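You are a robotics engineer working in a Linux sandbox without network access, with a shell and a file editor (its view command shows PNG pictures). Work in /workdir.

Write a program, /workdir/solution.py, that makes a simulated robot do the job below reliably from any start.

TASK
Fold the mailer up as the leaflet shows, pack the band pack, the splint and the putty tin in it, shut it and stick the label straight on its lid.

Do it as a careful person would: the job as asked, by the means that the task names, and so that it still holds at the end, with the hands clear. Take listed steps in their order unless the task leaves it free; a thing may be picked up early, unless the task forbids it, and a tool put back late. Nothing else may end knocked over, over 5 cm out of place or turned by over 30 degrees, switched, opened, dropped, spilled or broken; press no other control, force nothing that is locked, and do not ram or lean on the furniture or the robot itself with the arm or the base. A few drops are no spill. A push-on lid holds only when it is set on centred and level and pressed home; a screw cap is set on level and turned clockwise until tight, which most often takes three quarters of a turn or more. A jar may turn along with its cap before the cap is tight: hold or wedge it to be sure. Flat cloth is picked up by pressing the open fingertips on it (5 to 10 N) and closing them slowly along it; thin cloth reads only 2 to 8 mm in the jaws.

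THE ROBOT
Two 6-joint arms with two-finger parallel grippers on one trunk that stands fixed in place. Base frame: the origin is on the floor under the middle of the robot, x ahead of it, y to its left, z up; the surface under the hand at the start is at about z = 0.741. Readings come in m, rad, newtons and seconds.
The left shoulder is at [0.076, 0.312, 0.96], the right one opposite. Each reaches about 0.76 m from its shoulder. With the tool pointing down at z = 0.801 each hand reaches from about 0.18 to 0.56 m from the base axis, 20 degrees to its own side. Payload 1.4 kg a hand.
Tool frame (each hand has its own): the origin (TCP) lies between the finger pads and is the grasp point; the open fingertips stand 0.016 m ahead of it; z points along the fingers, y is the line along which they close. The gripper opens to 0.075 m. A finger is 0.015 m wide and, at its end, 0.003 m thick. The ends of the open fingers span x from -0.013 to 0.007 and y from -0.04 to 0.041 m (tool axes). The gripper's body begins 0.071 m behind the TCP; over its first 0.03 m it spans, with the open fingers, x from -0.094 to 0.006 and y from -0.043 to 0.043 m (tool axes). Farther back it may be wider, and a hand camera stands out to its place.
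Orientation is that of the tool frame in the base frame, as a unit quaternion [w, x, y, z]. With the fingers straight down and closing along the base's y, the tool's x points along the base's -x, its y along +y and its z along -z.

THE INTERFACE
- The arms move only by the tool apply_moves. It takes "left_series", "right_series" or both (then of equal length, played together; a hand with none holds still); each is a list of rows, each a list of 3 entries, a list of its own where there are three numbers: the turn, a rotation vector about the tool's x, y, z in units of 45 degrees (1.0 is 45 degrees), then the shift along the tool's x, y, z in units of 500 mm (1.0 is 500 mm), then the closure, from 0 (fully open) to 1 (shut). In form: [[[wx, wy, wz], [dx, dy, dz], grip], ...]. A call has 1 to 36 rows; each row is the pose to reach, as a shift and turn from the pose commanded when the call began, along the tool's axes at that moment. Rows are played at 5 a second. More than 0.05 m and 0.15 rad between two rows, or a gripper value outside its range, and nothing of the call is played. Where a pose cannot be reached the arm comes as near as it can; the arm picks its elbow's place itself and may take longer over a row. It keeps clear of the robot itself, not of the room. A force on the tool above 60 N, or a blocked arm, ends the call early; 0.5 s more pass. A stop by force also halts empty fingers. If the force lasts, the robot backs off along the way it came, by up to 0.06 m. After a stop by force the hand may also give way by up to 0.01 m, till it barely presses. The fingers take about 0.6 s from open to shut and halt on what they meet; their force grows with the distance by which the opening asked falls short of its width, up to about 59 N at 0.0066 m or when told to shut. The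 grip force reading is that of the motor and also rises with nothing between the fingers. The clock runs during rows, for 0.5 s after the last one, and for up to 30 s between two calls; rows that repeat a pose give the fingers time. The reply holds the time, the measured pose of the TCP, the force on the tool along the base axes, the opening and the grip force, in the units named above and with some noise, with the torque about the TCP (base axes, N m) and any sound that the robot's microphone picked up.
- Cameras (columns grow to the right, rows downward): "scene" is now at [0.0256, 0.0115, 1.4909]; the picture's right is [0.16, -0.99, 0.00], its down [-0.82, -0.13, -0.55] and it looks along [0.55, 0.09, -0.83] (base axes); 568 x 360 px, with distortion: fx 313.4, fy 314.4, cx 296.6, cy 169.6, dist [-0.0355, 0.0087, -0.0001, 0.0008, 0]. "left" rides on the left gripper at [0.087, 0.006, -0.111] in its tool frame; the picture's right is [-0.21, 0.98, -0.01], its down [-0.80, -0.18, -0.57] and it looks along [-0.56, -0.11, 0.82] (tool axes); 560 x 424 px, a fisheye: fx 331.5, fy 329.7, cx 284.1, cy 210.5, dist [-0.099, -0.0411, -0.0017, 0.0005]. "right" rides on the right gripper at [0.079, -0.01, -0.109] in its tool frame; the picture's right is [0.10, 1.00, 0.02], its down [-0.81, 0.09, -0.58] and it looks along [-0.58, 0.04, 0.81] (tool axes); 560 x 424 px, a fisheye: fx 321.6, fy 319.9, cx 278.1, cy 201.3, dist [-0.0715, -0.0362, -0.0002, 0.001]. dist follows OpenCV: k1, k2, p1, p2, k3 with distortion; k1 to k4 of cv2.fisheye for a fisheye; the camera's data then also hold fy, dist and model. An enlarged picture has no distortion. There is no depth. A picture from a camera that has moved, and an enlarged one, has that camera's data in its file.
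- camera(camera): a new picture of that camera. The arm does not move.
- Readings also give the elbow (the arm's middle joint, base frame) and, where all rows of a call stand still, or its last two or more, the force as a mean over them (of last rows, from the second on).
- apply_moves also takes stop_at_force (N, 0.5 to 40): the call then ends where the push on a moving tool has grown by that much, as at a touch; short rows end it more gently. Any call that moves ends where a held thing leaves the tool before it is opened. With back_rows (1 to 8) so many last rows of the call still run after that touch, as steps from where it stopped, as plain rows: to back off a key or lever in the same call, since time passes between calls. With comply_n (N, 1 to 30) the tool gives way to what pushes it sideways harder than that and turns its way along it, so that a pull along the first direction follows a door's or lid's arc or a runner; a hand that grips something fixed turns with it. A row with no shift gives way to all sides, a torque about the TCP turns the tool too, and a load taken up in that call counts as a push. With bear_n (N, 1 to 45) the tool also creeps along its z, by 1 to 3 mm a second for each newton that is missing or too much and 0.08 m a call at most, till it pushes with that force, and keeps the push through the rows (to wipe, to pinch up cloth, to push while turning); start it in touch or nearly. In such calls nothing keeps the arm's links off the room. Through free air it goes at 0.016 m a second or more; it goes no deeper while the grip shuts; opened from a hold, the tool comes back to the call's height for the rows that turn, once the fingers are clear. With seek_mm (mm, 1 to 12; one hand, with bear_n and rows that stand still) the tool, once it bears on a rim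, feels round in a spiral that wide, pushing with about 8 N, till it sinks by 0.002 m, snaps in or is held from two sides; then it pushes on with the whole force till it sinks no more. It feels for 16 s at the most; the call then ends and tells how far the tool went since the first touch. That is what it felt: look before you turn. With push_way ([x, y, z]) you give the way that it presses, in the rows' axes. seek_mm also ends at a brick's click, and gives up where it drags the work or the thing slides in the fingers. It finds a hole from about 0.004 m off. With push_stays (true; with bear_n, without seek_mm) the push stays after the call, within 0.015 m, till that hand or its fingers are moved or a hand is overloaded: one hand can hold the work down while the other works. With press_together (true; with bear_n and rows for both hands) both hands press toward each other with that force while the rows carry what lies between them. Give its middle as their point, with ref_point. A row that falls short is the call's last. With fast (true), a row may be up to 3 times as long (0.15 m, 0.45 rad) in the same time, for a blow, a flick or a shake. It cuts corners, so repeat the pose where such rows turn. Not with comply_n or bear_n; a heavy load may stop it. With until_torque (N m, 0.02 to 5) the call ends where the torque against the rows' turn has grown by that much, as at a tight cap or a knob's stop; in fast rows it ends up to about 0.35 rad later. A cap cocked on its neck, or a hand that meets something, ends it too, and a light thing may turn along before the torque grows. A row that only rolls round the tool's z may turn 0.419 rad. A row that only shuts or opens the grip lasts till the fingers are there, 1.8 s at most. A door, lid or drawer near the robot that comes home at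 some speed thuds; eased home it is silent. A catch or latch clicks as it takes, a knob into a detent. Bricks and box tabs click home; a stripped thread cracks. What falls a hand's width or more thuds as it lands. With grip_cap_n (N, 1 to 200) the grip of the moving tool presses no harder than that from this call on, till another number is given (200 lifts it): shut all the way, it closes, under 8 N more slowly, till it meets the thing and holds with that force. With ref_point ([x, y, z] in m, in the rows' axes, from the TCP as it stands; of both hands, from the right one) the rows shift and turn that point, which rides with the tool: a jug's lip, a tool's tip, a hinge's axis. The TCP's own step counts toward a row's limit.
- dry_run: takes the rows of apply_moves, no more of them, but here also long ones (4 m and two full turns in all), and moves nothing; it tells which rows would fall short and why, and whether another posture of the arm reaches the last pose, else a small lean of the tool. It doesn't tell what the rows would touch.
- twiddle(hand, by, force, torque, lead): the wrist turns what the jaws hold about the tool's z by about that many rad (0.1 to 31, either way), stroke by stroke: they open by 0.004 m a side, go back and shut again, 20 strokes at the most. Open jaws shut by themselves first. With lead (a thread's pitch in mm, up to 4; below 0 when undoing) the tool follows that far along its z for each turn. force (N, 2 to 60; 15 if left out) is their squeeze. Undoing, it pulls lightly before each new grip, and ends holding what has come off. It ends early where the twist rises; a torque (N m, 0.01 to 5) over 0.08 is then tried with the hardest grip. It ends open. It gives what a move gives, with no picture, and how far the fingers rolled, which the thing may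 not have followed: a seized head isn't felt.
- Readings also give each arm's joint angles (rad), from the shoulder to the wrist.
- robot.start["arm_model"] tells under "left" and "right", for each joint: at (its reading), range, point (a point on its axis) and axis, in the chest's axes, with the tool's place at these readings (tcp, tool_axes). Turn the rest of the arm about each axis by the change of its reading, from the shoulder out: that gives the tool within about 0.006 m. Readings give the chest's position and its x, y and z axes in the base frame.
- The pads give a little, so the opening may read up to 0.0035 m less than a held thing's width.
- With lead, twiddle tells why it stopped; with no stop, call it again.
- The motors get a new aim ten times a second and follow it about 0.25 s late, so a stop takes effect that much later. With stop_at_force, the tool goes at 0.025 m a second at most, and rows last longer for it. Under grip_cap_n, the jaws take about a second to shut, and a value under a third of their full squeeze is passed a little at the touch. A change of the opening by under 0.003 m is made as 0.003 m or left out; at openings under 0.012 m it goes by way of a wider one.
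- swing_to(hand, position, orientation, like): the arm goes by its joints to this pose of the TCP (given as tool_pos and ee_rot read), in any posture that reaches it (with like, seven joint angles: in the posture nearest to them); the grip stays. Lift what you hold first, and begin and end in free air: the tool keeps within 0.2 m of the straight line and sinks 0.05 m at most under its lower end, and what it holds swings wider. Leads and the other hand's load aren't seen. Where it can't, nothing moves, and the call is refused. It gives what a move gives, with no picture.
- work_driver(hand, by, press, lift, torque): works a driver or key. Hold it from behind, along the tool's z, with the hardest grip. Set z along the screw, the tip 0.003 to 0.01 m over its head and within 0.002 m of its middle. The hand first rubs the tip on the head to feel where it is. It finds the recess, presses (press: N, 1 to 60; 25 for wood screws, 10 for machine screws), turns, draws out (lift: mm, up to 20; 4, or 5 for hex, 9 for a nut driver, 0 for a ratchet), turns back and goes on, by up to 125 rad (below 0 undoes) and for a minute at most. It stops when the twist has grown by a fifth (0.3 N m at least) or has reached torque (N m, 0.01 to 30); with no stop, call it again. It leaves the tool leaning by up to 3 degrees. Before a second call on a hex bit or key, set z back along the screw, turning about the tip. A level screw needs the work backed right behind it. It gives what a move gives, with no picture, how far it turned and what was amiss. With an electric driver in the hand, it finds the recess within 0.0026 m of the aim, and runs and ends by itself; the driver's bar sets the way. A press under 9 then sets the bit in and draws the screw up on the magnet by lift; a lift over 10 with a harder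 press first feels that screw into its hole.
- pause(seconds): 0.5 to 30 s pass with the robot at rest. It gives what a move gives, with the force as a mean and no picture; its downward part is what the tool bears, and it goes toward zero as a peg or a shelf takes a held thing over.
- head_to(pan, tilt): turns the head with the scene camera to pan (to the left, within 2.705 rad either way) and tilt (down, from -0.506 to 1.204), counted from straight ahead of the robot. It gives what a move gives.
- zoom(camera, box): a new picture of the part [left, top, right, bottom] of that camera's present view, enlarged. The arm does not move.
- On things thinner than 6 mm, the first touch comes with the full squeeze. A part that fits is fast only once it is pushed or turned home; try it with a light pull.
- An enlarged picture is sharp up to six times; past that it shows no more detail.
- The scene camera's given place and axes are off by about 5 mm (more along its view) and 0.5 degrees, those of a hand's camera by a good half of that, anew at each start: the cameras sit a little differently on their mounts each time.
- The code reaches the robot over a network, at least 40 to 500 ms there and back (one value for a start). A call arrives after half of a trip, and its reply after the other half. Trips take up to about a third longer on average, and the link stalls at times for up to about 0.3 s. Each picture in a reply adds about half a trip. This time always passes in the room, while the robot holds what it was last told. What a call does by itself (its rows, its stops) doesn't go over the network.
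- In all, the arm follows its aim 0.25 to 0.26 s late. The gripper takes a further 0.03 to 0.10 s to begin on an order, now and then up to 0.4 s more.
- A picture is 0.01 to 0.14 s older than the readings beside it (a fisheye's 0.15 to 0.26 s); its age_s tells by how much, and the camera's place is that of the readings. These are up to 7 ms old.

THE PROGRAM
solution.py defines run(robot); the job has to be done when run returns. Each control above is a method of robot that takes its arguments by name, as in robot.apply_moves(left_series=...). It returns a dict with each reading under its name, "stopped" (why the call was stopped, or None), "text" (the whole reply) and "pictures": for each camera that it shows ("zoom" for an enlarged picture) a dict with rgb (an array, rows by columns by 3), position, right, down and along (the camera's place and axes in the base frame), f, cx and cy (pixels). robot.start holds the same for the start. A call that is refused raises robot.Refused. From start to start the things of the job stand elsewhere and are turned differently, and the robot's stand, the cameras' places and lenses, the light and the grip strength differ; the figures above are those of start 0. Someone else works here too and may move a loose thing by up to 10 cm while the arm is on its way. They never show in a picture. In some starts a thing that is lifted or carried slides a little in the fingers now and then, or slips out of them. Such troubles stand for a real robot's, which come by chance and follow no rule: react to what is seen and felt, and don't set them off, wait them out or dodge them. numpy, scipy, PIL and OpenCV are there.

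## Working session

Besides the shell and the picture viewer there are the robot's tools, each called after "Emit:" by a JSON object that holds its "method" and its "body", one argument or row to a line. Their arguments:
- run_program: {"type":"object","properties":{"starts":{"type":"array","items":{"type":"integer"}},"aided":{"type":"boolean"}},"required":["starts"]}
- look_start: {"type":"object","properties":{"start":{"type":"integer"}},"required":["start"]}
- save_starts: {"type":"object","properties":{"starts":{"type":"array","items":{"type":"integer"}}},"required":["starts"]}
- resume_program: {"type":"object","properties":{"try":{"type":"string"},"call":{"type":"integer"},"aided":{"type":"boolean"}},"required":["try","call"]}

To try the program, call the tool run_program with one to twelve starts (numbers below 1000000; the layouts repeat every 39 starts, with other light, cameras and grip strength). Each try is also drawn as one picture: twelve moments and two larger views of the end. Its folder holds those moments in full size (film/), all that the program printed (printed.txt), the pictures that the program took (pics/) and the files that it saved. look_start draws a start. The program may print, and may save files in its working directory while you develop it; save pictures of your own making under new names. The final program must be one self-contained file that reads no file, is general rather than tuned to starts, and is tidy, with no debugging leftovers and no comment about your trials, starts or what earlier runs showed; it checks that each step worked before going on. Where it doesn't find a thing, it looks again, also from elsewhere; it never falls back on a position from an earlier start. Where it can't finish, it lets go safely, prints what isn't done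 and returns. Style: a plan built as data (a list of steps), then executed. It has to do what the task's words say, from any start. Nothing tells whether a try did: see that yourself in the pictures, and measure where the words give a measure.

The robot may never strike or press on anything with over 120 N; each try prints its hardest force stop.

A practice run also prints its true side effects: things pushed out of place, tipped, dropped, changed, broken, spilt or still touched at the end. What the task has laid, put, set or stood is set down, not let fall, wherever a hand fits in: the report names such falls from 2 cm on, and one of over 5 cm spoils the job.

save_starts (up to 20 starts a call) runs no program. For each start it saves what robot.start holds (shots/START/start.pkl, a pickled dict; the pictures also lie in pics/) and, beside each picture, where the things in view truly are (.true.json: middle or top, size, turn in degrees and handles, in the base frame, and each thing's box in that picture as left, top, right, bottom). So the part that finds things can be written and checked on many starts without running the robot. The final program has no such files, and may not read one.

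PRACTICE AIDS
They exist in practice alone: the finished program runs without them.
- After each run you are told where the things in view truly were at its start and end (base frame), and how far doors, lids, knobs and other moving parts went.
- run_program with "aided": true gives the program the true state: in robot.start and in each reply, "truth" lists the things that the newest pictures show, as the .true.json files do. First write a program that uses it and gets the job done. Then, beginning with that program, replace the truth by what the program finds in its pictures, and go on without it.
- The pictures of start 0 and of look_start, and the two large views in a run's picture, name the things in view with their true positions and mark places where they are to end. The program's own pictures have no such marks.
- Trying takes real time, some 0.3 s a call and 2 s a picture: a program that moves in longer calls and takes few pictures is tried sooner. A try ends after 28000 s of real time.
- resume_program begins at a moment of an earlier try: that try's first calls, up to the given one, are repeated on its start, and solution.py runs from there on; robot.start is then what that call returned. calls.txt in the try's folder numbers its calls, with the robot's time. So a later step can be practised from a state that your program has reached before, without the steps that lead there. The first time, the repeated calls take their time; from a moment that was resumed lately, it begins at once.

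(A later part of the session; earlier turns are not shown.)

```bash
cd /workdir && for d in $(ls -d runs/* | tail -2); do cat $d/log.txt | paste - - | cut -c1-200; done; python3 tools/mont.py tmp/m.jpg 6 0.45 $(for d in $(ls -d runs/* | tail -2); do ls $d/pics/*zoom.png; done)
```

```text
   plan z-4+8-1 x+8+4+0; z-4+8-1 x+8+4+0; z-4+8-3 x+8+4+1; z-4+8-3 x+8+4+1; z-4+8-2 x+8+4-3;	[10s]   1/1 lag[1 -1 -0]: r tip[261 369 75] F[-0 -7 2] o30  
2 tip [41 -33 8] F [2 2 -1] M [6 -3 2]	      label  [0.784, -0.194, 0.819] -46.0 0 [0.815, 0.824] feeder [0.81, -0.169, 0.778] 0
3 tip [41 -33 11] F [5 4 -4] M [-3 -7 19]	      label  [0.783, -0.194, 0.821] -46.0 0 [0.815, 0.828] feeder [0.81, -0.169, 0.778] 0
4 tip [40 -35 12] F [4 6 -6] M [-1 -34 -21]	      label  [0.782, -0.194, 0.822] -47.0 0 [0.815, 0.829] feeder [0.809, -0.169, 0.778] 0
5 tip [40 -38 13] F [0 4 -6] M [-3 -59 -35]	      label  [0.78, -0.194, 0.823] -48.0 0 [0.815, 0.83] feeder [0.808, -0.17, 0.778] 0
6 tip [46 -47 15] F [-5 -4 -7] M [-24 -138 -24]	      label  [0.778, -0.205, 0.827] -49.0 11 [0.815, 0.838] feeder [0.802, -0.175, 0.789] 11
7 tip [43 -50 15] F [8 8 -10] M [-45 -115 -12]	      label  [0.778, -0.211, 0.832] -53.0 19 [0.813, 0.85] feeder [0.8, -0.177, 0.796] 19
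   plan z+2+9-1 x+9-2+0; z+2+9-1 x+9-2+0; z+1+8-3 x+9-2-1; z+1+8-3 x+9-2-1; z+1+9-1 x+8-1-3;	[11s]   1/1 lag[-1 -1 2]: r tip[313 133 73] F[-0 -1 3] o30  
2 tip [42 -32 7] F [-0 2 -4] M [6 2 2]	      label  [0.661, -0.149, 0.813] -109.0 0 [0.808, 0.818] feeder [0.695, -0.161, 0.772] 0
3 tip [41 -32 10] F [-5 8 -7] M [1 -12 -64]	      label  [0.661, -0.149, 0.815] -109.0 0 [0.808, 0.822] feeder [0.695, -0.161, 0.772] 0
4 tip [41 -32 12] F [-7 10 -10] M [1 -13 -40]	      label  [0.66, -0.15, 0.816] -108.0 0 [0.808, 0.824] feeder [0.694, -0.162, 0.772] 0
5 tip [38 -29 51] F [0 -0 -0] M [-8 1 3]	      label  [0.657, -0.147, 0.84] -103.0 37 [0.809, 0.87] feeder [0.692, -0.162, 0.772] 0
6 tip [40 -29 67] F [-0 0 0] M [-2 -7 -2]	      label  [0.655, -0.143, 0.863] -101.0 34 [0.831, 0.894] feeder [0.692, -0.162, 0.772] 0
7 tip [40 -30 87] F [2 -1 2] M [-1 1 4]	      label  [0.658, -0.147, 0.89] -103.0 26 [0.861, 0.92] feeder [0.692, -0.162, 0.772] 0
```

View /workdir/tmp/m.jpg

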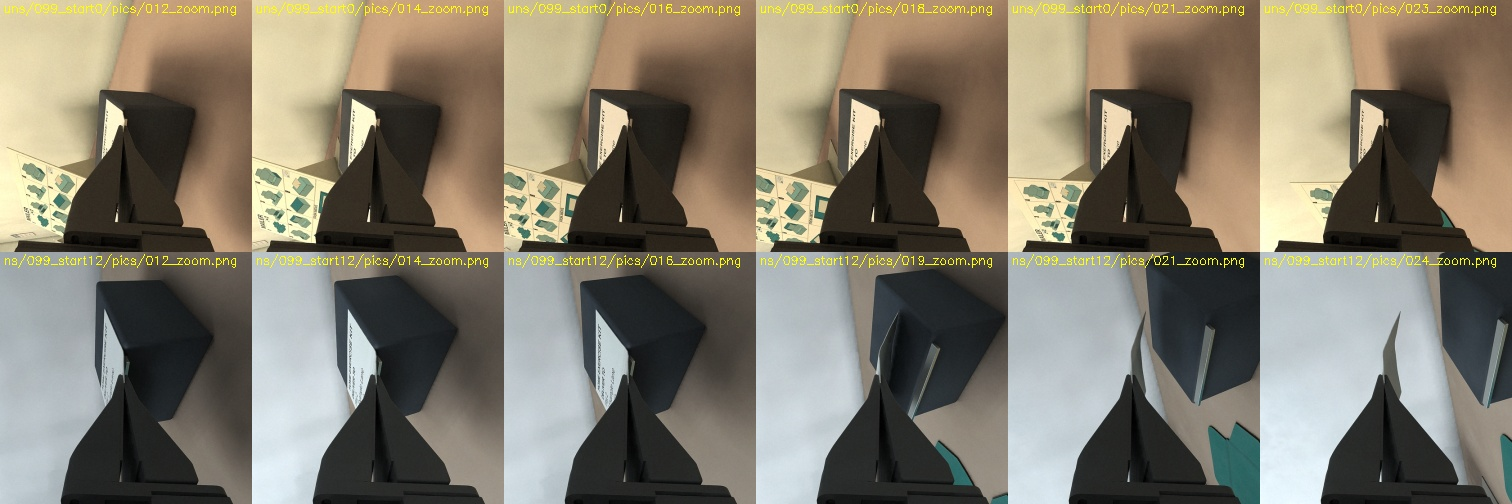

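```bash
cd /workdir && python3 - <<'E'
import cv2,numpy as np
def c(n,x0,y0,w):
    im=cv2.imread('runs/'+n);im=(255*(im/255.)**.6).astype('uint8');return cv2.resize(im[y0:y0+w,x0:x0+w],(520,520),interpolation=cv2.INTER_CUBIC)
a=c('098_start25/pics/011_zoom.png',150,90,280),c('098_start25/pics/025_zoom.png',150,90,280),c('098_start25/pics/030_zoom.png',220,80,340)
e=c('099_start12/pics/016_zoom.png',180,90,280),c('099_start12/pics/019_zoom.png',200,80,320),c('098_start25/pics/013_zoom.png',200,50,340)
cv2.imwrite('tmp/m.jpg',np.vstack([np.hstack(a),np.hstack(e)]))
E
```

```text
(no output)
```

View /workdir/tmp/m.jpg

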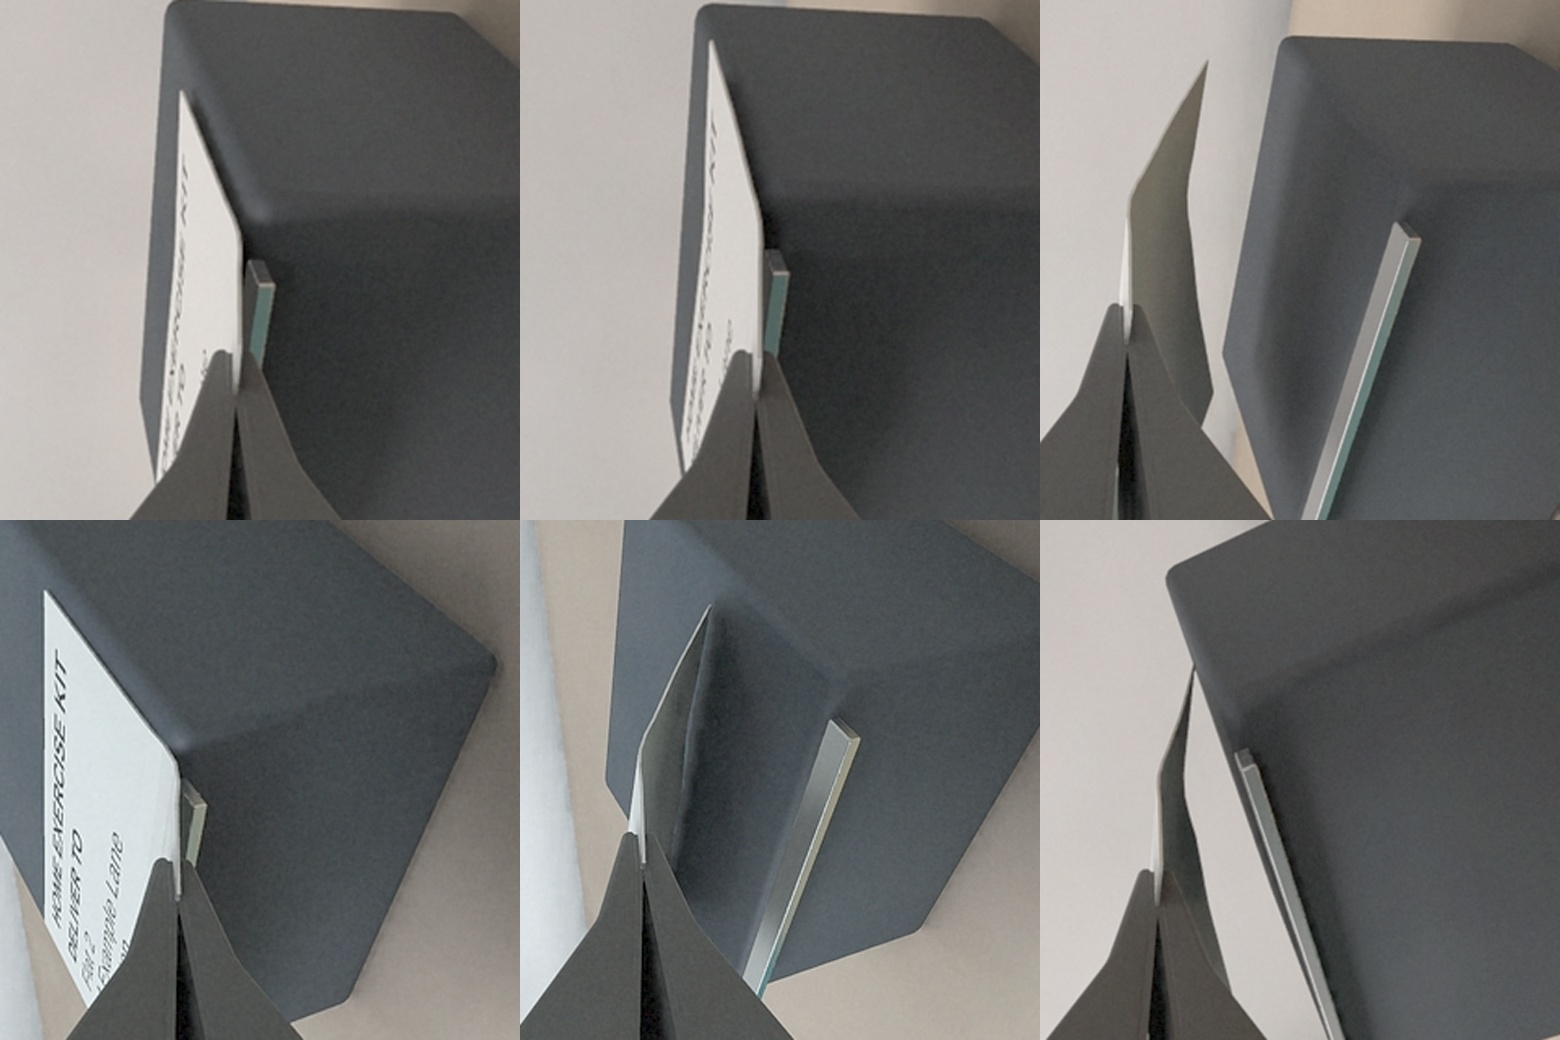

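```bash
cd /workdir && cp exp/lab.py exp/e46.py; cat >> exp/e46.py <<'E'
@guarded
def run(robot):
    b=stored_bench(robot,st=None);h='right';b.step_back();b.things={}
    twelve=abs(b.mailer[1,3]-.119)<.01
    t=TRUTH['label'];L=level(*t['centre'],t['yaw']*DEG);F=inverse(b.mailer)@L;R=L[:3,:3]
    def go(tag,shift=(0,0,0),turn=(0,0,0),c=None):
        b.rig.move({h:[(pose(None,R@shift*MM)@about(tip,R@turn*DEG)@T0,c)]},.04);peek(b,h,b.tip(h),150)
        log(tag,'tip',apply(inverse(L)@b.arms[h].at,TIP)/MM,'F',R.T@b.arms[h].force,'M',R.T@b.rig.reply[h+'_moment']*100);lab('')
    if twelve:
        st=b.plan(h,[lstop(F,(70,-32,0),0,0,45,(0,)),lstop(F,(70,-32,0),0,0,0,(0,))]);r=about(apply(st.poses[1],TIP),R@EY*60*DEG)
        st.poses=r@st.poses
        if solve_arm(h,st.poses)[1].min()<0: st.poses=inverse(r)@inverse(r)@st.poses
        st=b.begin(st);b.play(st);b.home_in(h,st.poses[0]);T0=b.arms[h].aim;tip=apply(T0,TIP)
        go('poke',(-12,0,0));go('poke',(-22,0,0));go('poke',(-32,0,0));go('poke',(-45,0,0));go('back',(10,0,0))
    else:
        st=b.begin(b.plan(h,[lstop(F,(0,-33,0),0,30,45,(0,15)),lstop(F,(0,-33,0),0,30,0,(0,15))]));b.play(st);b.home_in(h,st.poses[0]);T0=b.arms[h].aim;tip=apply(T0,TIP)
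        go('under',(0,0,10),c=closure_for(14));go('under',(0,0,12),c=closure_for(10));go('shut',(0,0,12),c=1);go('shut',(0,0,12),c=1)
        go('up',(0,0,25));go('pull',(0,-8,20));go('pull',(0,-16,20));go('up',(0,-16,45))
E
sh f.sh e46 12; sh f.sh e46 0
```

```text
why: reach 0 of 2
Trouble the right hand has no reach at stop 0 of its stroke ['run', '_why_planned', '_planned', 'plan', 'plan', 'plan_stroke']
 cpu 0.02020549774169922
   plan z-6+7+0 x+7+6+0;
 cpu 0.05226492881774902
```

Emit:
{"method": "run_program", "body": {
  "starts": [12,0],
  "aided": true
}}

```text
start 12: the program ran to its end; ended at 5 s after 2 calls; force stops 0; side effects: none; picture: runs/100_start12/film.png
truly, at the start (base frame, m): mailer middle [0.45, 0.119, 0.736], turned -84.0 degrees; band pack middle [0.473, -0.23, 0.743], turned -16.0 degrees; mailer inside top [0.454, 0.119, 0.737], turned -84.0 degrees; splint middle [0.573, 0.466, 0.744], turned 74.0 degrees; putty tin middle [0.482, 0.424, 0.743], turned 27.0 degrees; label middle [0.66, -0.149, 0.809], turned -109.0 degrees; mailer right front ear middle [0.372, -0.017, 0.736], turned to -0.0 degrees (shut 90.0, open 0.0); mailer right wall top middle [0.468, -0.05, 0.736], turned to 0.0 degrees (shut 90.0, open 0.0); mailer right inner wall middle [0.472, -0.084, 0.736], turned to 0.0 degrees (shut 90.0, open 0.0); mailer right outer wall middle [0.464, -0.015, 0.736], turned to 0.0 degrees (shut 90.0, open 0.0); mailer front wall middle [0.358, 0.109, 0.736], turned to 0.0 degrees (shut 90.0, open 0.0); mailer right back ear middle [0.555, 0.002, 0.736], turned to 0.0 degrees (shut 90.0, open 0.0); mailer back wall middle [0.543, 0.129, 0.736], turned to -0.0 degrees (shut 90.0, open 0.0); mailer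 left front ear middle [0.346, 0.236, 0.736], turned to -0.0 degrees (shut 90.0, open 0.0); mailer left inner wall middle [0.429, 0.322, 0.736], turned to 0.0 degrees (shut 90.0, open 0.0); mailer right lid wing middle [0.647, 0.024, 0.736], turned to 0.0 degrees (shut 90.0, open 0.0)
truly, at the end (base frame, m): mailer middle [0.45, 0.119, 0.736], turned -84.0 degrees; band pack middle [0.473, -0.23, 0.743], turned -16.0 degrees; mailer inside top [0.454, 0.119, 0.737], turned -84.0 degrees; splint middle [0.573, 0.466, 0.744], turned 74.0 degrees; putty tin middle [0.482, 0.424, 0.743], turned 27.0 degrees; label middle [0.66, -0.149, 0.809], turned -109.0 degrees; mailer left inner wall middle [0.429, 0.322, 0.736], turned to 0.0 degrees (shut 90.0, open 0.0); mailer left front ear middle [0.346, 0.236, 0.736], turned to -0.0 degrees (shut 90.0, open 0.0); mailer left wall top middle [0.432, 0.288, 0.736], turned to 0.0 degrees (shut 90.0, open 0.0); mailer left outer wall middle [0.436, 0.253, 0.736], turned to 0.0 degrees (shut 90.0, open 0.0); mailer left back ear middle [0.528, 0.255, 0.736], turned to 0.0 degrees (shut 90.0, open 0.0); mailer front wall middle [0.358, 0.109, 0.736], turned to 0.0 degrees (shut 90.0, open 0.0)
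truly, parts that move: mailer right front ear turns from 90 (shut) to 0 (open) degrees: -0 at the start, -0 to -0 on the way, -0 at the end; mailer right wall top turns from 90 (shut) to 0 (open) degrees: 0 at the start, 0 to 0 on the way, 0 at the end; mailer right inner wall turns from 90 (shut) to 0 (open) degrees: 0 at the start, 0 to 0 on the way, 0 at the end; mailer right outer wall turns from 90 (shut) to 0 (open) degrees: 0 at the start, 0 to 0 on the way, 0 at the end; mailer front wall turns from 90 (shut) to 0 (open) degrees: 0 at the start, 0 to 0 on the way, 0 at the end; mailer right back ear turns from 90 (shut) to 0 (open) degrees: 0 at the start, 0 to 0 on the way, 0 at the end; mailer back wall turns from 90 (shut) to 0 (open) degrees: -0 at the start, -0 to -0 on the way, -0 at the end; mailer left front ear turns from 90 (shut) to 0 (open) degrees: -0 at the start, -0 to -0 on the way, -0 at the end

start 0: the program ran to its end; ended at 23 s after 23 calls; force stops 0; side effects: kit label is still touched; picture: runs/100_start0/film.png
truly, at the start (base frame, m): mailer middle [0.407, -0.007, 0.742], turned -87.0 degrees; band pack middle [0.591, 0.289, 0.75], turned 86.0 degrees; mailer inside top [0.411, -0.006, 0.744], turned -87.0 degrees; splint middle [0.506, 0.372, 0.75], turned -136.0 degrees; putty tin middle [0.495, -0.28, 0.751], turned 84.0 degrees; label middle [0.784, -0.195, 0.816], turned -46.0 degrees; mailer right front ear middle [0.322, -0.139, 0.742], turned to -0.0 degrees (shut 90.0, open 0.0); mailer front wall middle [0.314, -0.011, 0.742], turned to 0.0 degrees (shut 90.0, open 0.0); mailer right outer wall middle [0.414, -0.141, 0.742], turned to 0.0 degrees (shut 90.0, open 0.0); mailer right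 wall top middle [0.416, -0.176, 0.742], turned to 0.0 degrees (shut 90.0, open 0.0); mailer right inner wall middle [0.418, -0.21, 0.742], turned to 0.0 degrees (shut 90.0, open 0.0); mailer right back ear middle [0.505, -0.129, 0.742], turned to 0.0 degrees (shut 90.0, open 0.0); mailer back wall middle [0.5, -0.002, 0.742], turned to -0.0 degrees (shut 90.0, open 0.0); mailer left front ear middle [0.309, 0.116, 0.742], turned to -0.0 degrees (shut 90.0, open 0.0); mailer left outer wall middle [0.4, 0.128, 0.742], turned to 0.0 degrees (shut 90.0, open 0.0); mailer right lid wing middle [0.598, -0.112, 0.742], turned to 0.0 degrees (shut 90.0, open 0.0)
truly, at the end (base frame, m): mailer middle [0.407, -0.007, 0.742], turned -87.0 degrees; band pack middle [0.591, 0.289, 0.75], turned 86.0 degrees; mailer inside top [0.411, -0.006, 0.744], turned -87.0 degrees; splint middle [0.506, 0.372, 0.75], turned -136.0 degrees; putty tin middle [0.495, -0.28, 0.751], turned 84.0 degrees; label middle [0.767, -0.201, 0.817], turned -46.0 degrees; label feeder middle [0.794, -0.176, 0.778], turned -46.0 degrees; mailer right lid wing middle [0.598, -0.112, 0.742], turned to 0.0 degrees (shut 90.0, open 0.0); mailer tuck flap middle [0.679, 0.008, 0.742], turned to -0.0 degrees (shut 90.0, open 0.0); mailer right back ear middle [0.505, -0.129, 0.742], turned to 0.0 degrees (shut 90.0, open 0.0); mailer lid middle [0.591, 0.003, 0.742], turned to -0.0 degrees (shut 90.0, open 0.0); mailer right inner wall middle [0.418, -0.21, 0.742], turned to 0.0 degrees (shut 90.0, open 0.0); mailer right wall top middle [0.416, -0.176, 0.742], turned to 0.0 degrees (shut 90.0, open 0.0); mailer back wall middle [0.5, -0.002, 0.742], turned to -0.0 degrees (shut 90.0, open 0.0); mailer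 right outer wall middle [0.414, -0.141, 0.742], turned to 0.0 degrees (shut 90.0, open 0.0); mailer left inner wall middle [0.396, 0.197, 0.742], turned to 0.0 degrees (shut 90.0, open 0.0)
truly, parts that move: mailer right front ear turns from 90 (shut) to 0 (open) degrees: -0 at the start, -0 to -0 on the way, -0 at the end; mailer front wall turns from 90 (shut) to 0 (open) degrees: 0 at the start, 0 to 0 on the way, 0 at the end; mailer right outer wall turns from 90 (shut) to 0 (open) degrees: 0 at the start, 0 to 0 on the way, 0 at the end; mailer right wall top turns from 90 (shut) to 0 (open) degrees: 0 at the start, 0 to 0 on the way, 0 at the end; mailer right inner wall turns from 90 (shut) to 0 (open) degrees: 0 at the start, 0 to 0 on the way, 0 at the end; mailer right back ear turns from 90 (shut) to 0 (open) degrees: 0 at the start, 0 to 0 on the way, 0 at the end; mailer back wall turns from 90 (shut) to 0 (open) degrees: -0 at the start, -0 to -0 on the way, -0 at the end; mailer left front ear turns from 90 (shut) to 0 (open) degrees: -0 at the start, -0 to -0 on the way, -0 at the end
```

```bash
cd /workdir && for d in $(ls -d runs/* | tail -2); do cat $d/log.txt | paste - - | cut -c1-200; done
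```

```text
   plan z-6+7+0 x+7+6+0;	[12s]   1/1 lag[2 1 0]: r tip[227 341 75] F[0 -3 3] o30  
under tip [-1 -33 6] F [2 2 -3] M [4 -7 5]	      label  [0.784, -0.195, 0.816] -46.0 0 [0.815, 0.817] feeder [0.81, -0.169, 0.778] 0
under tip [-1 -32 8] F [4 4 -4] M [-4 6 2]	      label  [0.784, -0.195, 0.816] -46.0 0 [0.815, 0.817] feeder [0.81, -0.169, 0.778] 0
shut tip [-0 -33 3] F [3 2 -1] M [-4 -42 2]	      label  [0.784, -0.195, 0.816] -46.0 0 [0.815, 0.817] feeder [0.81, -0.169, 0.778] 0
shut tip [-0 -33 3] F [1 2 -0] M [1 -38 4]	      label  [0.784, -0.195, 0.816] -46.0 0 [0.815, 0.817] feeder [0.81, -0.169, 0.778] 0
up tip [-1 -34 5] F [6 6 -4] M [-6 -45 17]	      label  [0.783, -0.195, 0.816] -46.0 0 [0.815, 0.818] feeder [0.81, -0.169, 0.778] 0
pull tip [-1 -38 5] F [7 12 -3] M [-16 -38 -6]	      label  [0.781, -0.195, 0.816] -47.0 0 [0.815, 0.818] feeder [0.808, -0.17, 0.778] 0
pull tip [-3 -44 5] F [2 6 0] M [-12 -34 -23]	      label  [0.775, -0.198, 0.816] -47.0 0 [0.815, 0.818] feeder [0.802, -0.172, 0.778] 0
up tip [-5 -51 7] F [4 5 -7] M [-11 -82 4]	      label  [0.767, -0.201, 0.817] -46.0 0 [0.815, 0.819] feeder [0.794, -0.176, 0.778] 0
why: reach 0 of 2	Trouble the right hand has no reach at stop 0 of its stroke ['run', '_why_planned', '_planned', 'plan', 'plan', 'plan_stroke']
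```

```bash
cd /workdir && cp exp/lab.py exp/e47.py; cat >> exp/e47.py <<'E'
@guarded
def run(robot):
    b=stored_bench(robot,st=None);h='right';b.step_back();b.things={}
    twelve=abs(b.mailer[1,3]-.119)<.01
    t=TRUTH['label'];L=level(*t['centre'],t['yaw']*DEG);F=inverse(b.mailer)@L;R=L[:3,:3]
    def go(tag,slope,roll,force,wait=0):
        T=about(apply(L,(.018,0,0)),R@EY*roll*DEG)@about(apply(L,(0,-.015,0)),-R@EX*(slope-6)*DEG)@T0
        b.rig.move({h:[pushing(h,T,R@force)]},.04)
        if wait: b.rig.wait(wait)
        peek(b,h,b.tip(h),150)
        log(tag,slope,roll,force,'tip',apply(inverse(L)@b.arms[h].at,TIP)/MM,'F',R.T@b.arms[h].force,'M',R.T@b.rig.reply[h+'_moment']*100);lab('')
        if TRUTH['label']['tilt']>12: raise Trouble('free')
    st=b.begin(b.plan(h,label_peeling(F)));b.play(st[:1]);b.home_in(h,st.poses[0]);b.rig.grip(h,1);T0=b.arms[h].aim
    if twelve:
        for f in (2,3,4,5,6,7,8,9): go('up',20,0,(0,0,f),2)
    else:
        go('up',20,0,(0,0,4),3);go('roll',20,-6,(0,0,4),1);go('roll',20,-12,(0,0,4),1);go('steep',40,-6,(0,0,4),1);go('steep',40,-6,(0,0,6),1)
        go('lever',0,0,(0,0,3));go('lever',-8,0,(0,0,3));go('lever',-15,0,(0,0,3));go('up',10,-3,(0,0,5),1)
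E
sh f.sh e47 12; sh f.sh e47 0
```

```text
   plan z+2+9-1 x+9-2+0; z+2+9-1 x+9-2+0; z+1+8-3 x+9-2-1; z+1+8-3 x+9-2-1; z+1+9-1 x+8-1-3;
 cpu 0.054818153381347656
   plan z-4+8-1 x+8+4+0; z-4+8-1 x+8+4+0; z-4+8-3 x+8+4+1; z-4+8-3 x+8+4+1; z-4+8-2 x+8+4-3;
 cpu 0.06017184257507324
```

Emit:
{"method": "run_program", "body": {
  "starts": [12,0],
  "aided": true
}}

```text
start 12: the program ran to its end; ended at 50 s after 32 calls; force stops 0; side effects: kit label is still touched; picture: runs/101_start12/film.png
truly, at the start (base frame, m): mailer middle [0.45, 0.119, 0.736], turned -84.0 degrees; band pack middle [0.473, -0.23, 0.743], turned -16.0 degrees; mailer inside top [0.454, 0.119, 0.737], turned -84.0 degrees; splint middle [0.573, 0.466, 0.744], turned 74.0 degrees; putty tin middle [0.482, 0.424, 0.743], turned 27.0 degrees; label middle [0.66, -0.149, 0.809], turned -109.0 degrees; mailer right front ear middle [0.372, -0.017, 0.736], turned to -0.0 degrees (shut 90.0, open 0.0); mailer right wall top middle [0.468, -0.05, 0.736], turned to 0.0 degrees (shut 90.0, open 0.0); mailer right inner wall middle [0.472, -0.084, 0.736], turned to 0.0 degrees (shut 90.0, open 0.0); mailer right outer wall middle [0.464, -0.015, 0.736], turned to 0.0 degrees (shut 90.0, open 0.0); mailer front wall middle [0.358, 0.109, 0.736], turned to 0.0 degrees (shut 90.0, open 0.0); mailer right back ear middle [0.555, 0.002, 0.736], turned to 0.0 degrees (shut 90.0, open 0.0); mailer back wall middle [0.543, 0.129, 0.736], turned to -0.0 degrees (shut 90.0, open 0.0); mailer left front ear middle [0.346, 0.236, 0.736], turned to -0.0 degrees (shut 90.0, open 0.0); mailer left inner wall middle [0.429, 0.322, 0.736], turned to 0.0 degrees (shut 90.0, open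 0.0); mailer right lid wing middle [0.647, 0.024, 0.736], turned to 0.0 degrees (shut 90.0, open 0.0)
truly, at the end (base frame, m): mailer middle [0.45, 0.119, 0.736], turned -84.0 degrees; band pack middle [0.473, -0.23, 0.743], turned -16.0 degrees; mailer inside top [0.454, 0.119, 0.737], turned -84.0 degrees; splint middle [0.573, 0.466, 0.744], turned 74.0 degrees; putty tin middle [0.482, 0.424, 0.743], turned 27.0 degrees; label middle [0.661, -0.15, 0.815], turned -109.0 degrees; label feeder middle [0.695, -0.162, 0.772], turned -109.0 degrees; mailer right inner wall middle [0.472, -0.084, 0.736], turned to 0.0 degrees (shut 90.0, open 0.0); mailer right wall top middle [0.468, -0.05, 0.736], turned to 0.0 degrees (shut 90.0, open 0.0); mailer right back ear middle [0.555, 0.002, 0.736], turned to 0.0 degrees (shut 90.0, open 0.0); mailer right lid wing middle [0.647, 0.024, 0.736], turned to 0.0 degrees (shut 90.0, open 0.0); mailer right outer wall middle [0.464, -0.015, 0.736], turned to 0.0 degrees (shut 90.0, open 0.0); mailer right front ear middle [0.372, -0.017, 0.736], turned to -0.0 degrees (shut 90.0, open 0.0); mailer back wall middle [0.543, 0.129, 0.736], turned to -0.0 degrees (shut 90.0, open 0.0); mailer lid middle [0.634, 0.138, 0.736], turned to -0.0 degrees (shut 90.0, open 0.0); mailer left inner wall middle [0.429, 0.322, 0.736], turned to 0.0 degrees (shut 90.0, open 0.0)
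truly, parts that move: mailer right front ear turns from 90 (shut) to 0 (open) degrees: -0 at the start, -0 to -0 on the way, -0 at the end; mailer right wall top turns from 90 (shut) to 0 (open) degrees: 0 at the start, 0 to 0 on the way, 0 at the end; mailer right inner wall turns from 90 (shut) to 0 (open) degrees: 0 at the start, 0 to 0 on the way, 0 at the end; mailer right outer wall turns from 90 (shut) to 0 (open) degrees: 0 at the start, 0 to 0 on the way, 0 at the end; mailer front wall turns from 90 (shut) to 0 (open) degrees: 0 at the start, 0 to 0 on the way, 0 at the end; mailer right back ear turns from 90 (shut) to 0 (open) degrees: 0 at the start, 0 to 0 on the way, 0 at the end; mailer back wall turns from 90 (shut) to 0 (open) degrees: -0 at the start, -0 to -0 on the way, -0 at the end; mailer left front ear turns from 90 (shut) to 0 (open) degrees: -0 at the start, -0 to -0 on the way, -0 at the end

start 0: the program ran to its end; ended at 25 s after 16 calls; force stops 0; side effects: kit label is still touched; picture: runs/101_start0/film.png
truly, at the start (base frame, m): mailer middle [0.407, -0.007, 0.742], turned -87.0 degrees; band pack middle [0.591, 0.289, 0.75], turned 86.0 degrees; mailer inside top [0.411, -0.006, 0.744], turned -87.0 degrees; splint middle [0.506, 0.372, 0.75], turned -136.0 degrees; putty tin middle [0.495, -0.28, 0.751], turned 84.0 degrees; label middle [0.784, -0.195, 0.816], turned -46.0 degrees; mailer right front ear middle [0.322, -0.139, 0.742], turned to -0.0 degrees (shut 90.0, open 0.0); mailer front wall middle [0.314, -0.011, 0.742], turned to 0.0 degrees (shut 90.0, open 0.0); mailer right outer wall middle [0.414, -0.141, 0.742], turned to 0.0 degrees (shut 90.0, open 0.0); mailer right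 wall top middle [0.416, -0.176, 0.742], turned to 0.0 degrees (shut 90.0, open 0.0); mailer right inner wall middle [0.418, -0.21, 0.742], turned to 0.0 degrees (shut 90.0, open 0.0); mailer right back ear middle [0.505, -0.129, 0.742], turned to 0.0 degrees (shut 90.0, open 0.0); mailer back wall middle [0.5, -0.002, 0.742], turned to -0.0 degrees (shut 90.0, open 0.0); mailer left front ear middle [0.309, 0.116, 0.742], turned to -0.0 degrees (shut 90.0, open 0.0); mailer left outer wall middle [0.4, 0.128, 0.742], turned to 0.0 degrees (shut 90.0, open 0.0); mailer right lid wing middle [0.598, -0.112, 0.742], turned to 0.0 degrees (shut 90.0, open 0.0)
truly, at the end (base frame, m): mailer middle [0.407, -0.007, 0.742], turned -87.0 degrees; band pack middle [0.591, 0.289, 0.75], turned 86.0 degrees; mailer inside top [0.411, -0.006, 0.744], turned -87.0 degrees; splint middle [0.506, 0.372, 0.75], turned -136.0 degrees; putty tin middle [0.495, -0.28, 0.751], turned 84.0 degrees; label middle [0.796, -0.194, 0.857], turned -46.0 degrees; label feeder middle [0.811, -0.169, 0.778], turned -45.0 degrees; mailer right lid wing middle [0.598, -0.112, 0.742], turned to 0.0 degrees (shut 90.0, open 0.0); mailer tuck flap middle [0.679, 0.008, 0.742], turned to -0.0 degrees (shut 90.0, open 0.0); mailer right back ear middle [0.505, -0.129, 0.742], turned to 0.0 degrees (shut 90.0, open 0.0); mailer lid middle [0.591, 0.003, 0.742], turned to -0.0 degrees (shut 90.0, open 0.0); mailer left inner wall middle [0.396, 0.197, 0.742], turned to 0.0 degrees (shut 90.0, open 0.0); mailer right inner wall middle [0.418, -0.21, 0.742], turned to 0.0 degrees (shut 90.0, open 0.0); mailer right wall top middle [0.416, -0.176, 0.742], turned to 0.0 degrees (shut 90.0, open 0.0);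 mailer back wall middle [0.5, -0.002, 0.742], turned to -0.0 degrees (shut 90.0, open 0.0); mailer left wall top middle [0.398, 0.163, 0.742], turned to 0.0 degrees (shut 90.0, open 0.0)
truly, parts that move: mailer right front ear turns from 90 (shut) to 0 (open) degrees: -0 at the start, -0 to -0 on the way, -0 at the end; mailer front wall turns from 90 (shut) to 0 (open) degrees: 0 at the start, 0 to 0 on the way, 0 at the end; mailer right outer wall turns from 90 (shut) to 0 (open) degrees: 0 at the start, 0 to 0 on the way, 0 at the end; mailer right wall top turns from 90 (shut) to 0 (open) degrees: 0 at the start, 0 to 0 on the way, 0 at the end; mailer right inner wall turns from 90 (shut) to 0 (open) degrees: 0 at the start, 0 to 0 on the way, 0 at the end; mailer right back ear turns from 90 (shut) to 0 (open) degrees: 0 at the start, 0 to 0 on the way, 0 at the end; mailer back wall turns from 90 (shut) to 0 (open) degrees: -0 at the start, -0 to -0 on the way, -0 at the end; mailer left front ear turns from 90 (shut) to 0 (open) degrees: -0 at the start, -0 to -0 on the way, -0 at the end
```

```bash
cd /workdir && for d in $(ls -d runs/* | tail -2); do cat $d/log.txt | paste - - | cut -c1-200; done
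```

```text
   plan z-4+8-1 x+8+4+0; z-4+8-1 x+8+4+0; z-4+8-3 x+8+4+1; z-4+8-3 x+8+4+1; z-4+8-2 x+8+4-3;	[10s]   1/1 lag[1 -1 -1]: r tip[261 369 76] F[1 -4 2] o30  
up 20 0 (0, 0, 4) tip [43 -32 11] F [-6 -4 -2] M [-8 -4 -46]	      label  [0.785, -0.195, 0.821] -45.0 0 [0.815, 0.827] feeder [0.811, -0.169, 0.778] 0
roll 20 -6 (0, 0, 4) tip [45 -28 33] F [0 0 -1] M [-7 10 6]	      label  [0.79, -0.194, 0.838] -45.0 5 [0.825, 0.85] feeder [0.811, -0.169, 0.778] 0
roll 20 -12 (0, 0, 4) tip [46 -25 58] F [2 2 -1] M [1 4 1]	      label  [0.796, -0.194, 0.857] -46.0 15 [0.836, 0.878] feeder [0.811, -0.169, 0.778] 0
Trouble free ['run', 'go']	
   plan z+2+9-1 x+9-2+0; z+2+9-1 x+9-2+0; z+1+8-3 x+9-2-1; z+1+8-3 x+9-2-1; z+1+9-1 x+8-1-3;	[11s]   1/1 lag[-1 -1 2]: r tip[313 133 73] F[-0 -2 2] o30  
up 20 0 (0, 0, 2) tip [41 -31 8] F [-0 -0 -2] M [1 -6 -2]	      label  [0.661, -0.149, 0.814] -109.0 0 [0.808, 0.82] feeder [0.695, -0.161, 0.772] 0
up 20 0 (0, 0, 3) tip [41 -31 9] F [0 0 -4] M [-6 -7 -1]	      label  [0.661, -0.149, 0.814] -109.0 0 [0.808, 0.821] feeder [0.695, -0.161, 0.772] 0
up 20 0 (0, 0, 4) tip [41 -31 10] F [-2 2 -4] M [-15 -14 -8]	      label  [0.661, -0.149, 0.815] -109.0 0 [0.808, 0.821] feeder [0.695, -0.161, 0.772] 0
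up 20 0 (0, 0, 5) tip [41 -31 11] F [-2 3 -7] M [-13 -15 -14]	      label  [0.661, -0.149, 0.815] -109.0 0 [0.808, 0.821] feeder [0.695, -0.161, 0.772] 0
up 20 0 (0, 0, 6) tip [41 -31 11] F [-2 2 -6] M [-17 -16 -10]	      label  [0.661, -0.149, 0.815] -109.0 0 [0.808, 0.821] feeder [0.695, -0.161, 0.772] 0
up 20 0 (0, 0, 7) tip [41 -30 11] F [-0 2 -8] M [-21 -18 -11]	      label  [0.661, -0.149, 0.815] -109.0 0 [0.808, 0.821] feeder [0.695, -0.161, 0.772] 0
up 20 0 (0, 0, 8) tip [41 -30 12] F [-2 4 -9] M [-20 -22 -40]	      label  [0.661, -0.149, 0.815] -109.0 0 [0.808, 0.821] feeder [0.695, -0.162, 0.772] 0
up 20 0 (0, 0, 9) tip [42 -30 12] F [-3 1 -10] M [-25 -23 -45]	      label  [0.661, -0.15, 0.815] -109.0 0 [0.808, 0.821] feeder [0.695, -0.162, 0.772] 0
```

```bash
cd /workdir && python3 - <<'E'
s=open('src/label.py').read()
s=s[:s.index('def label_peeling')]+'''def label_peeling(frame):
    """Stops that take the label's overhanging corner and peel it off the feeder, its outer edge first."""
    return ([corner_grasp(frame, (42, -34, 0), 6, 0, *jaws) for jaws in ((30, 45), (30, 0), (0, 0))]
            + [corner_grasp(frame, (42, -33, high), 20, roll, force=pull * EZ, speed=0.02)
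               for high, roll, pull in ((6, 0, 2.5), (8, -6, 4), (10, -12, 4))]
            + [corner_grasp(frame, (42, -30, high), 20, roll) for high, roll in ((60, -8), (100, 0))])


def label_laying():
    """Stops that lay the hanging label on the lid, its far edge first, and draw the fingers out from under it."""
    return [corner_grasp(LABEL_SEAT, *station, speed=0.03) for station in (
        ((42, -28, 75), 14, 14), ((42, -28, 36), 14, 14), ((42, -32, 20), 14, 7), ((42, -34, 8), 16, 0),
        ((42, -34, 14), 16, 0, 14), ((42, -34, 14), 16, 0, 14, 45))]


def label_pressing(hand, spots):
    """Stops that press the label on with the shut fingertips."""
    like = near(2, (-0.3 * SIDE[hand], 0.2, -1), 45)
    return [touch(LABEL_SEAT[:3, 3] / MM + (x, y, high), EZ, like, force=-press * EZ, without=("lid",))
            for x, y in spots for high, press in ((14, 0), (0, 0), (0, 8), (0, 8), (14, 0))]
'''
open('src/label.py','w').write(s)
E
cp exp/lab.py exp/e48.py; cat >> exp/e48.py <<'E'
@guarded
def run(robot):
    b=shut_bench(robot);h='right'
    t=TRUTH['label'];L=level(*t['centre'],t['yaw']*DEG);F=inverse(b.mailer)@L;R=L[:3,:3]
    def go(s,k,pic=True):
        _play(b,s)
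        if pic: peek(b,h,b.tip(h),190)
        log(k,'tip',b.tip(s.hand),'F',b.arms[s.hand].force);lab('')
    st=b.plan(h,label_peeling(F)+label_laying());lay=st[8:]
    st=b.begin(st);b.play(st[:1]);b.home_in(h,st.poses[0]);b.rig.grip(h,1)
    for k in range(2,7): go(st[k:k+1],k,0)
    for k in range(4): go(lay[k:k+1],k)
    b.hold([(0,15)],lay[3:],press=8) if 0 else None
    p=b.plan('left',label_pressing('left',[(-36,30),(-36,0),(0,30),(0,0)])[:-1],alone=False)
    go(b.begin(p),'pressed');shot(b,(0,0,60),70)
    for k in (4,5): go(lay[k:k+1],k)
    b.play(p[-4:-3]);b.travel(h,PARKED[h]);b.travel('left',PARKED['left']);shot(b,(0,0,60),70);lab('')
    p=b.plan('left',label_pressing('left',[(36,30),(36,0),(36,-30),(0,-30),(-36,-30)]))
    go(b.begin(p),'pressed',0);b.step_back();shot(b,(0,0,60),70);lab('')
E
sh f.sh e48 12
```

```text
   plan z+2+9-1 x+9-2+0; z+2+9-1 x+9-2+0; z+2+8-3 x+9-2+0; z+2+8-3 x+9-2+0; z-3+8-1 x+8+2-3; z-3+8-2 x+9+2-2; z-2+8-2 x+9+2-1;
   plan z+3+2-8 x-4-7-3; z+3+2-8 x-4-7-3; z+3+2-8 x-4-7-3; z+3+2-8 x-4-7-3; z+3+2-8 x-4-7-3; z+3+2-8 x-4-7-3; z+3+2-8 x-4-7-3; z+3+2-8 x-4-7-3; z+3+2-8 x-4-7-3; z+3+2-8 x-4-7-3;
   plan z+3+2-8 x-4-7-3; z+3+2-8 x-4-7-3; z+3+2-8 x-4-7-3; z+3+2-8 x-4-7-3; z+3+2-8 x-4-7-3; z+3+2-8 x-4-7-3; z+3+2-8 x-4-7-3; z+3+2-8 x-4-7-3; z+3+2-8 x-4-7-3; z+3+2-8 x-4-7-3; z+3+2-8 x-4-7-3; z+3+2-8 x-4-7-3; z+3+2-8 x-4-7-3;
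 cpu 1.2415637969970703
```

Emit:
{"method": "resume_program", "body": {
  "try": "097_start12",
  "call": 344,
  "aided": true
}}

```text
start 12: the program ran to its end; ended at 947 s after 4 calls; force stops 0; side effects: none; picture: runs/102_start12/film.png
truly, at the start (base frame, m): mailer middle [0.45, 0.119, 0.736], turned -84.0 degrees; band pack middle [0.473, -0.23, 0.743], turned -16.0 degrees; mailer inside top [0.454, 0.119, 0.737], turned -84.0 degrees; splint middle [0.573, 0.466, 0.744], turned 74.0 degrees; putty tin middle [0.482, 0.424, 0.743], turned 27.0 degrees; label middle [0.66, -0.149, 0.809], turned -109.0 degrees; mailer right front ear middle [0.372, -0.017, 0.736], turned to -0.0 degrees (shut 90.0, open 0.0); mailer right wall top middle [0.468, -0.05, 0.736], turned to 0.0 degrees (shut 90.0, open 0.0); mailer right inner wall middle [0.472, -0.084, 0.736], turned to 0.0 degrees (shut 90.0, open 0.0); mailer right outer wall middle [0.464, -0.015, 0.736], turned to 0.0 degrees (shut 90.0, open 0.0); mailer front wall middle [0.358, 0.109, 0.736], turned to 0.0 degrees (shut 90.0, open 0.0); mailer right back ear middle [0.555, 0.002, 0.736], turned to 0.0 degrees (shut 90.0, open 0.0); mailer back wall middle [0.543, 0.129, 0.736], turned to -0.0 degrees (shut 90.0, open 0.0); mailer left front ear middle [0.346, 0.236, 0.736], turned to -0.0 degrees (shut 90.0, open 0.0); mailer left inner wall middle [0.429, 0.322, 0.736], turned to 0.0 degrees (shut 90.0, open 0.0); mailer right lid wing middle [0.647, 0.024, 0.736], turned to 0.0 degrees (shut 90.0, open 0.0)
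truly, at the end (base frame, m): band pack middle [0.473, -0.23, 0.743], turned -16.0 degrees; splint middle [0.573, 0.466, 0.744], turned 74.0 degrees; putty tin middle [0.482, 0.424, 0.743], turned 27.0 degrees; label middle [0.66, -0.149, 0.809], turned -109.0 degrees; mailer left wall top middle [0.411, 0.14, 0.799], turned to 80.7 degrees (shut 90.0, open 0.0); mailer left outer wall middle [0.411, 0.143, 0.767], turned to 89.6 degrees (shut 90.0, open 0.0); mailer left inner wall middle [0.411, 0.136, 0.769], turned to 98.6 degrees (shut 90.0, open 0.0); mailer left lid wing middle [0.411, 0.127, 0.775], turned to 102.0 degrees (shut 90.0, open 0.0)
truly, parts that move: mailer right front ear turns from 90 (shut) to 0 (open) degrees: -0 at the start, -0 to -0 on the way, -0 at the end; mailer right wall top turns from 90 (shut) to 0 (open) degrees: 0 at the start, 0 to 0 on the way, 0 at the end; mailer right inner wall turns from 90 (shut) to 0 (open) degrees: 0 at the start, 0 to 0 on the way, 0 at the end; mailer right outer wall turns from 90 (shut) to 0 (open) degrees: 0 at the start, 0 to 0 on the way, 0 at the end; mailer front wall turns from 90 (shut) to 0 (open) degrees: 0 at the start, 0 to 0 on the way, 0 at the end; mailer right back ear turns from 90 (shut) to 0 (open) degrees: 0 at the start, 0 to 0 on the way, 0 at the end; mailer back wall turns from 90 (shut) to 0 (open) degrees: -0 at the start, -0 to -0 on the way, -0 at the end; mailer left front ear turns from 90 (shut) to 0 (open) degrees: -0 at the start, -0 to -0 on the way, -0 at the end
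```

```bash
cd /workdir && N=40 W=150 sh l.sh 5 0.55 10 | grep -v plan | sed 's/feeder.*//'
```

```text
why: reach 3 of 16
  why z [2 8 -2] x [9 -2 1] table/trunk -8 other -8 {'front': -8, 'back': -8, 'tuck': -8, 'left front ear': -8, 'left back ear': -8, 'left outer': -8,
  why z [0 9 -2] x [9 0 0] table/trunk -27 other -27 {'front': -27, 'back': -27, 'tuck': -27, 'left front ear': -27, 'left back ear': -27, 'left outer
  why z [-2 8 -2] x [9 2 -1] table/trunk -31 other -31 {'front': -31, 'back': -31, 'tuck': -31, 'left front ear': -31, 'left back ear': -31, 'left out
```

View /workdir/tmp/m.jpg

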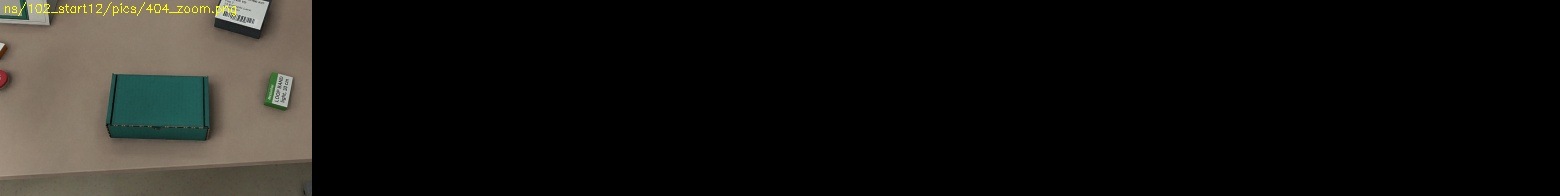

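```bash
cd /workdir && sed -i 's/((42, -34, 14), 16, 0, 14), ((42, -34, 14), 16, 0, 14, 45))/((42, -34, 13), 20, 0, 14), ((75, -52, 14), 24, 0, 14))/; s/((42, -34, 8), 16, 0),/((42, -34, 7), 18, 0),/' src/label.py && sed -i "s/os.environ.get('M','{}')/os.environ.get('M','dict(centre=[.41,.04,.736],yaw=-90)')/" tools/fake.py && sh f.sh e48 12 | cut -c1-150
```

```text
   plan z+1+9-1 x+9-1+0; z+1+9-1 x+9-1+0; z+1+8-3 x+9-1+0; z+1+8-3 x+9-1+0; z-3+8-1 x+8+2-3; z-3+8-2 x+9+2-2; z-2+8-3 x+9+2-1;
   plan z+3+2-8 x-4-7-3; z+3+2-8 x-4-7-3; z+3+2-8 x-4-7-3; z+3+2-8 x-4-7-3; z+3+2-8 x-4-7-3; z+3+2-8 x-4-7-3; z+3+2-8 x-4-7-3; z+3+2-8 x-4-7-3; z+3+2-
   plan z+3+2-8 x-4-7-3; z+3+2-8 x-4-7-3; z+3+2-8 x-4-7-3; z+3+2-8 x-4-7-3; z+3+2-8 x-4-7-3; z+3+2-8 x-4-7-3; z+3+2-8 x-4-7-3; z+3+2-8 x-4-7-3; z+3+2-
 cpu 1.505335807800293
```

Emit:
{"method": "resume_program", "body": {
  "try": "102_start12",
  "call": 344,
  "aided": true
}}

```text
start 12: the program ran to its end; ended at 981 s after 20 calls; force stops 0; side effects: kit label is still touched; picture: runs/103_start12/film.png
truly, at the start (base frame, m): mailer middle [0.45, 0.119, 0.736], turned -84.0 degrees; band pack middle [0.473, -0.23, 0.743], turned -16.0 degrees; mailer inside top [0.454, 0.119, 0.737], turned -84.0 degrees; splint middle [0.573, 0.466, 0.744], turned 74.0 degrees; putty tin middle [0.482, 0.424, 0.743], turned 27.0 degrees; label middle [0.66, -0.149, 0.809], turned -109.0 degrees; mailer right front ear middle [0.372, -0.017, 0.736], turned to -0.0 degrees (shut 90.0, open 0.0); mailer right wall top middle [0.468, -0.05, 0.736], turned to 0.0 degrees (shut 90.0, open 0.0); mailer right inner wall middle [0.472, -0.084, 0.736], turned to 0.0 degrees (shut 90.0, open 0.0); mailer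 right outer wall middle [0.464, -0.015, 0.736], turned to 0.0 degrees (shut 90.0, open 0.0); mailer front wall middle [0.358, 0.109, 0.736], turned to 0.0 degrees (shut 90.0, open 0.0); mailer right back ear middle [0.555, 0.002, 0.736], turned to 0.0 degrees (shut 90.0, open 0.0); mailer back wall middle [0.543, 0.129, 0.736], turned to -0.0 degrees (shut 90.0, open 0.0); mailer left front ear middle [0.346, 0.236, 0.736], turned to -0.0 degrees (shut 90.0, open 0.0); mailer left inner wall middle [0.429, 0.322, 0.736], turned to 0.0 degrees (shut 90.0, open 0.0); mailer right lid wing middle [0.647, 0.024, 0.736], turned to 0.0 degrees (shut 90.0, open 0.0)
truly, at the end (base frame, m): mailer middle [0.411, 0.04, 0.736], turned -90.0 degrees; band pack middle [0.473, -0.23, 0.743], turned -16.0 degrees; splint middle [0.573, 0.466, 0.744], turned 74.0 degrees; putty tin middle [0.482, 0.424, 0.743], turned 27.0 degrees; label middle [0.407, 0.029, 0.831], turned -83.0 degrees; mailer right wall top middle [0.411, -0.06, 0.799], turned to 78.7 degrees (shut 90.0, open 0.0); mailer right lid wing middle [0.411, -0.048, 0.774], turned to 101.1 degrees (shut 90.0, open 0.0); mailer right front ear middle [0.377, -0.06, 0.766], turned to 89.6 degrees (shut 90.0, open 0.0); mailer lid middle [0.411, 0.04, 0.797], turned to 89.9 degrees (shut 90.0, open 0.0); mailer right inner wall middle [0.411, -0.056, 0.769], turned to 100.5 degrees (shut 90.0, open 0.0); mailer tuck flap middle [0.357, 0.04, 0.769], turned to 98.5 degrees (shut 90.0, open 0.0); mailer front wall middle [0.349, 0.04, 0.767], turned to 89.4 degrees (shut 90.0, open 0.0); mailer right outer wall middle [0.411, -0.063, 0.767], turned to 89.7 degrees (shut 90.0, open 0.0); mailer back wall middle [0.472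, 0.04, 0.767], turned to 91.2 degrees (shut 90.0, open 0.0); mailer left wall top middle [0.411, 0.14, 0.799], turned to 80.7 degrees (shut 90.0, open 0.0); mailer left inner wall middle [0.411, 0.136, 0.769], turned to 98.6 degrees (shut 90.0, open 0.0)
truly, parts that move: mailer right front ear turns from 90 (shut) to 0 (open) degrees: -0 at the start, -0 to 89.6 on the way, 89.6 at the end; mailer right wall top turns from 90 (shut) to 0 (open) degrees: 0 at the start, 0 to 78.7 on the way, 78.7 at the end; mailer right inner wall turns from 90 (shut) to 0 (open) degrees: 0 at the start, 0 to 100.5 on the way, 100.5 at the end; mailer right outer wall turns from 90 (shut) to 0 (open) degrees: 0 at the start, 0 to 89.7 on the way, 89.7 at the end; mailer front wall turns from 90 (shut) to 0 (open) degrees: 0 at the start, 0 to 89.4 on the way, 89.4 at the end; mailer right back ear turns from 90 (shut) to 0 (open) degrees: 0 at the start, 0 to 0 on the way, 0 at the end; mailer back wall turns from 90 (shut) to 0 (open) degrees: -0 at the start, -0 to 91.2 on the way, 91.2 at the end; mailer left front ear turns from 90 (shut) to 0 (open) degrees: -0 at the start, -0 to -0 on the way, -0 at the end
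```

```bash
cd /workdir && N=40 W=150 sh l.sh 5 0.55 10 | grep -v plan | sed 's/feeder.*//'
```

```text
[954s]   1/1 lag[-1 4 4]: r tip[218 199 70] F[1 -2 1] o30  
2 tip [217 205 84] F [8 2 -7]
      label  [0.661, -0.149, 0.814] -109.0 0 [0.808, 0.82] 
3 tip [214 205 87] F [2 -0 -5]
      label  [0.661, -0.149, 0.816] -109.0 0 [0.808, 0.824] 
4 tip [213 213 119] F [-0 -0 -0]
      label  [0.667, -0.15, 0.833] -109.0 24 [0.809, 0.857] 
5 tip [219 202 131] F [2 1 -2]
      label  [0.653, -0.153, 0.839] -106.0 32 [0.809, 0.87] 
6 tip [219 202 170] F [1 1 -2]
      label  [0.648, -0.151, 0.879] -102.0 36 [0.846, 0.912] 
0 tip [57 -32 136] F [1 -1 0]
      label  [0.407, 0.026, 0.859] -83.0 29 [0.831, 0.886] 
   >> [980s]  right hand out of reach, approached as far as the arm can: row 6 (row 6: the arm would meet the robot's body; short by 0.004 m and 0.0 r
Trouble a hand was stopped in its stroke ['run', 'go', 'play']
```

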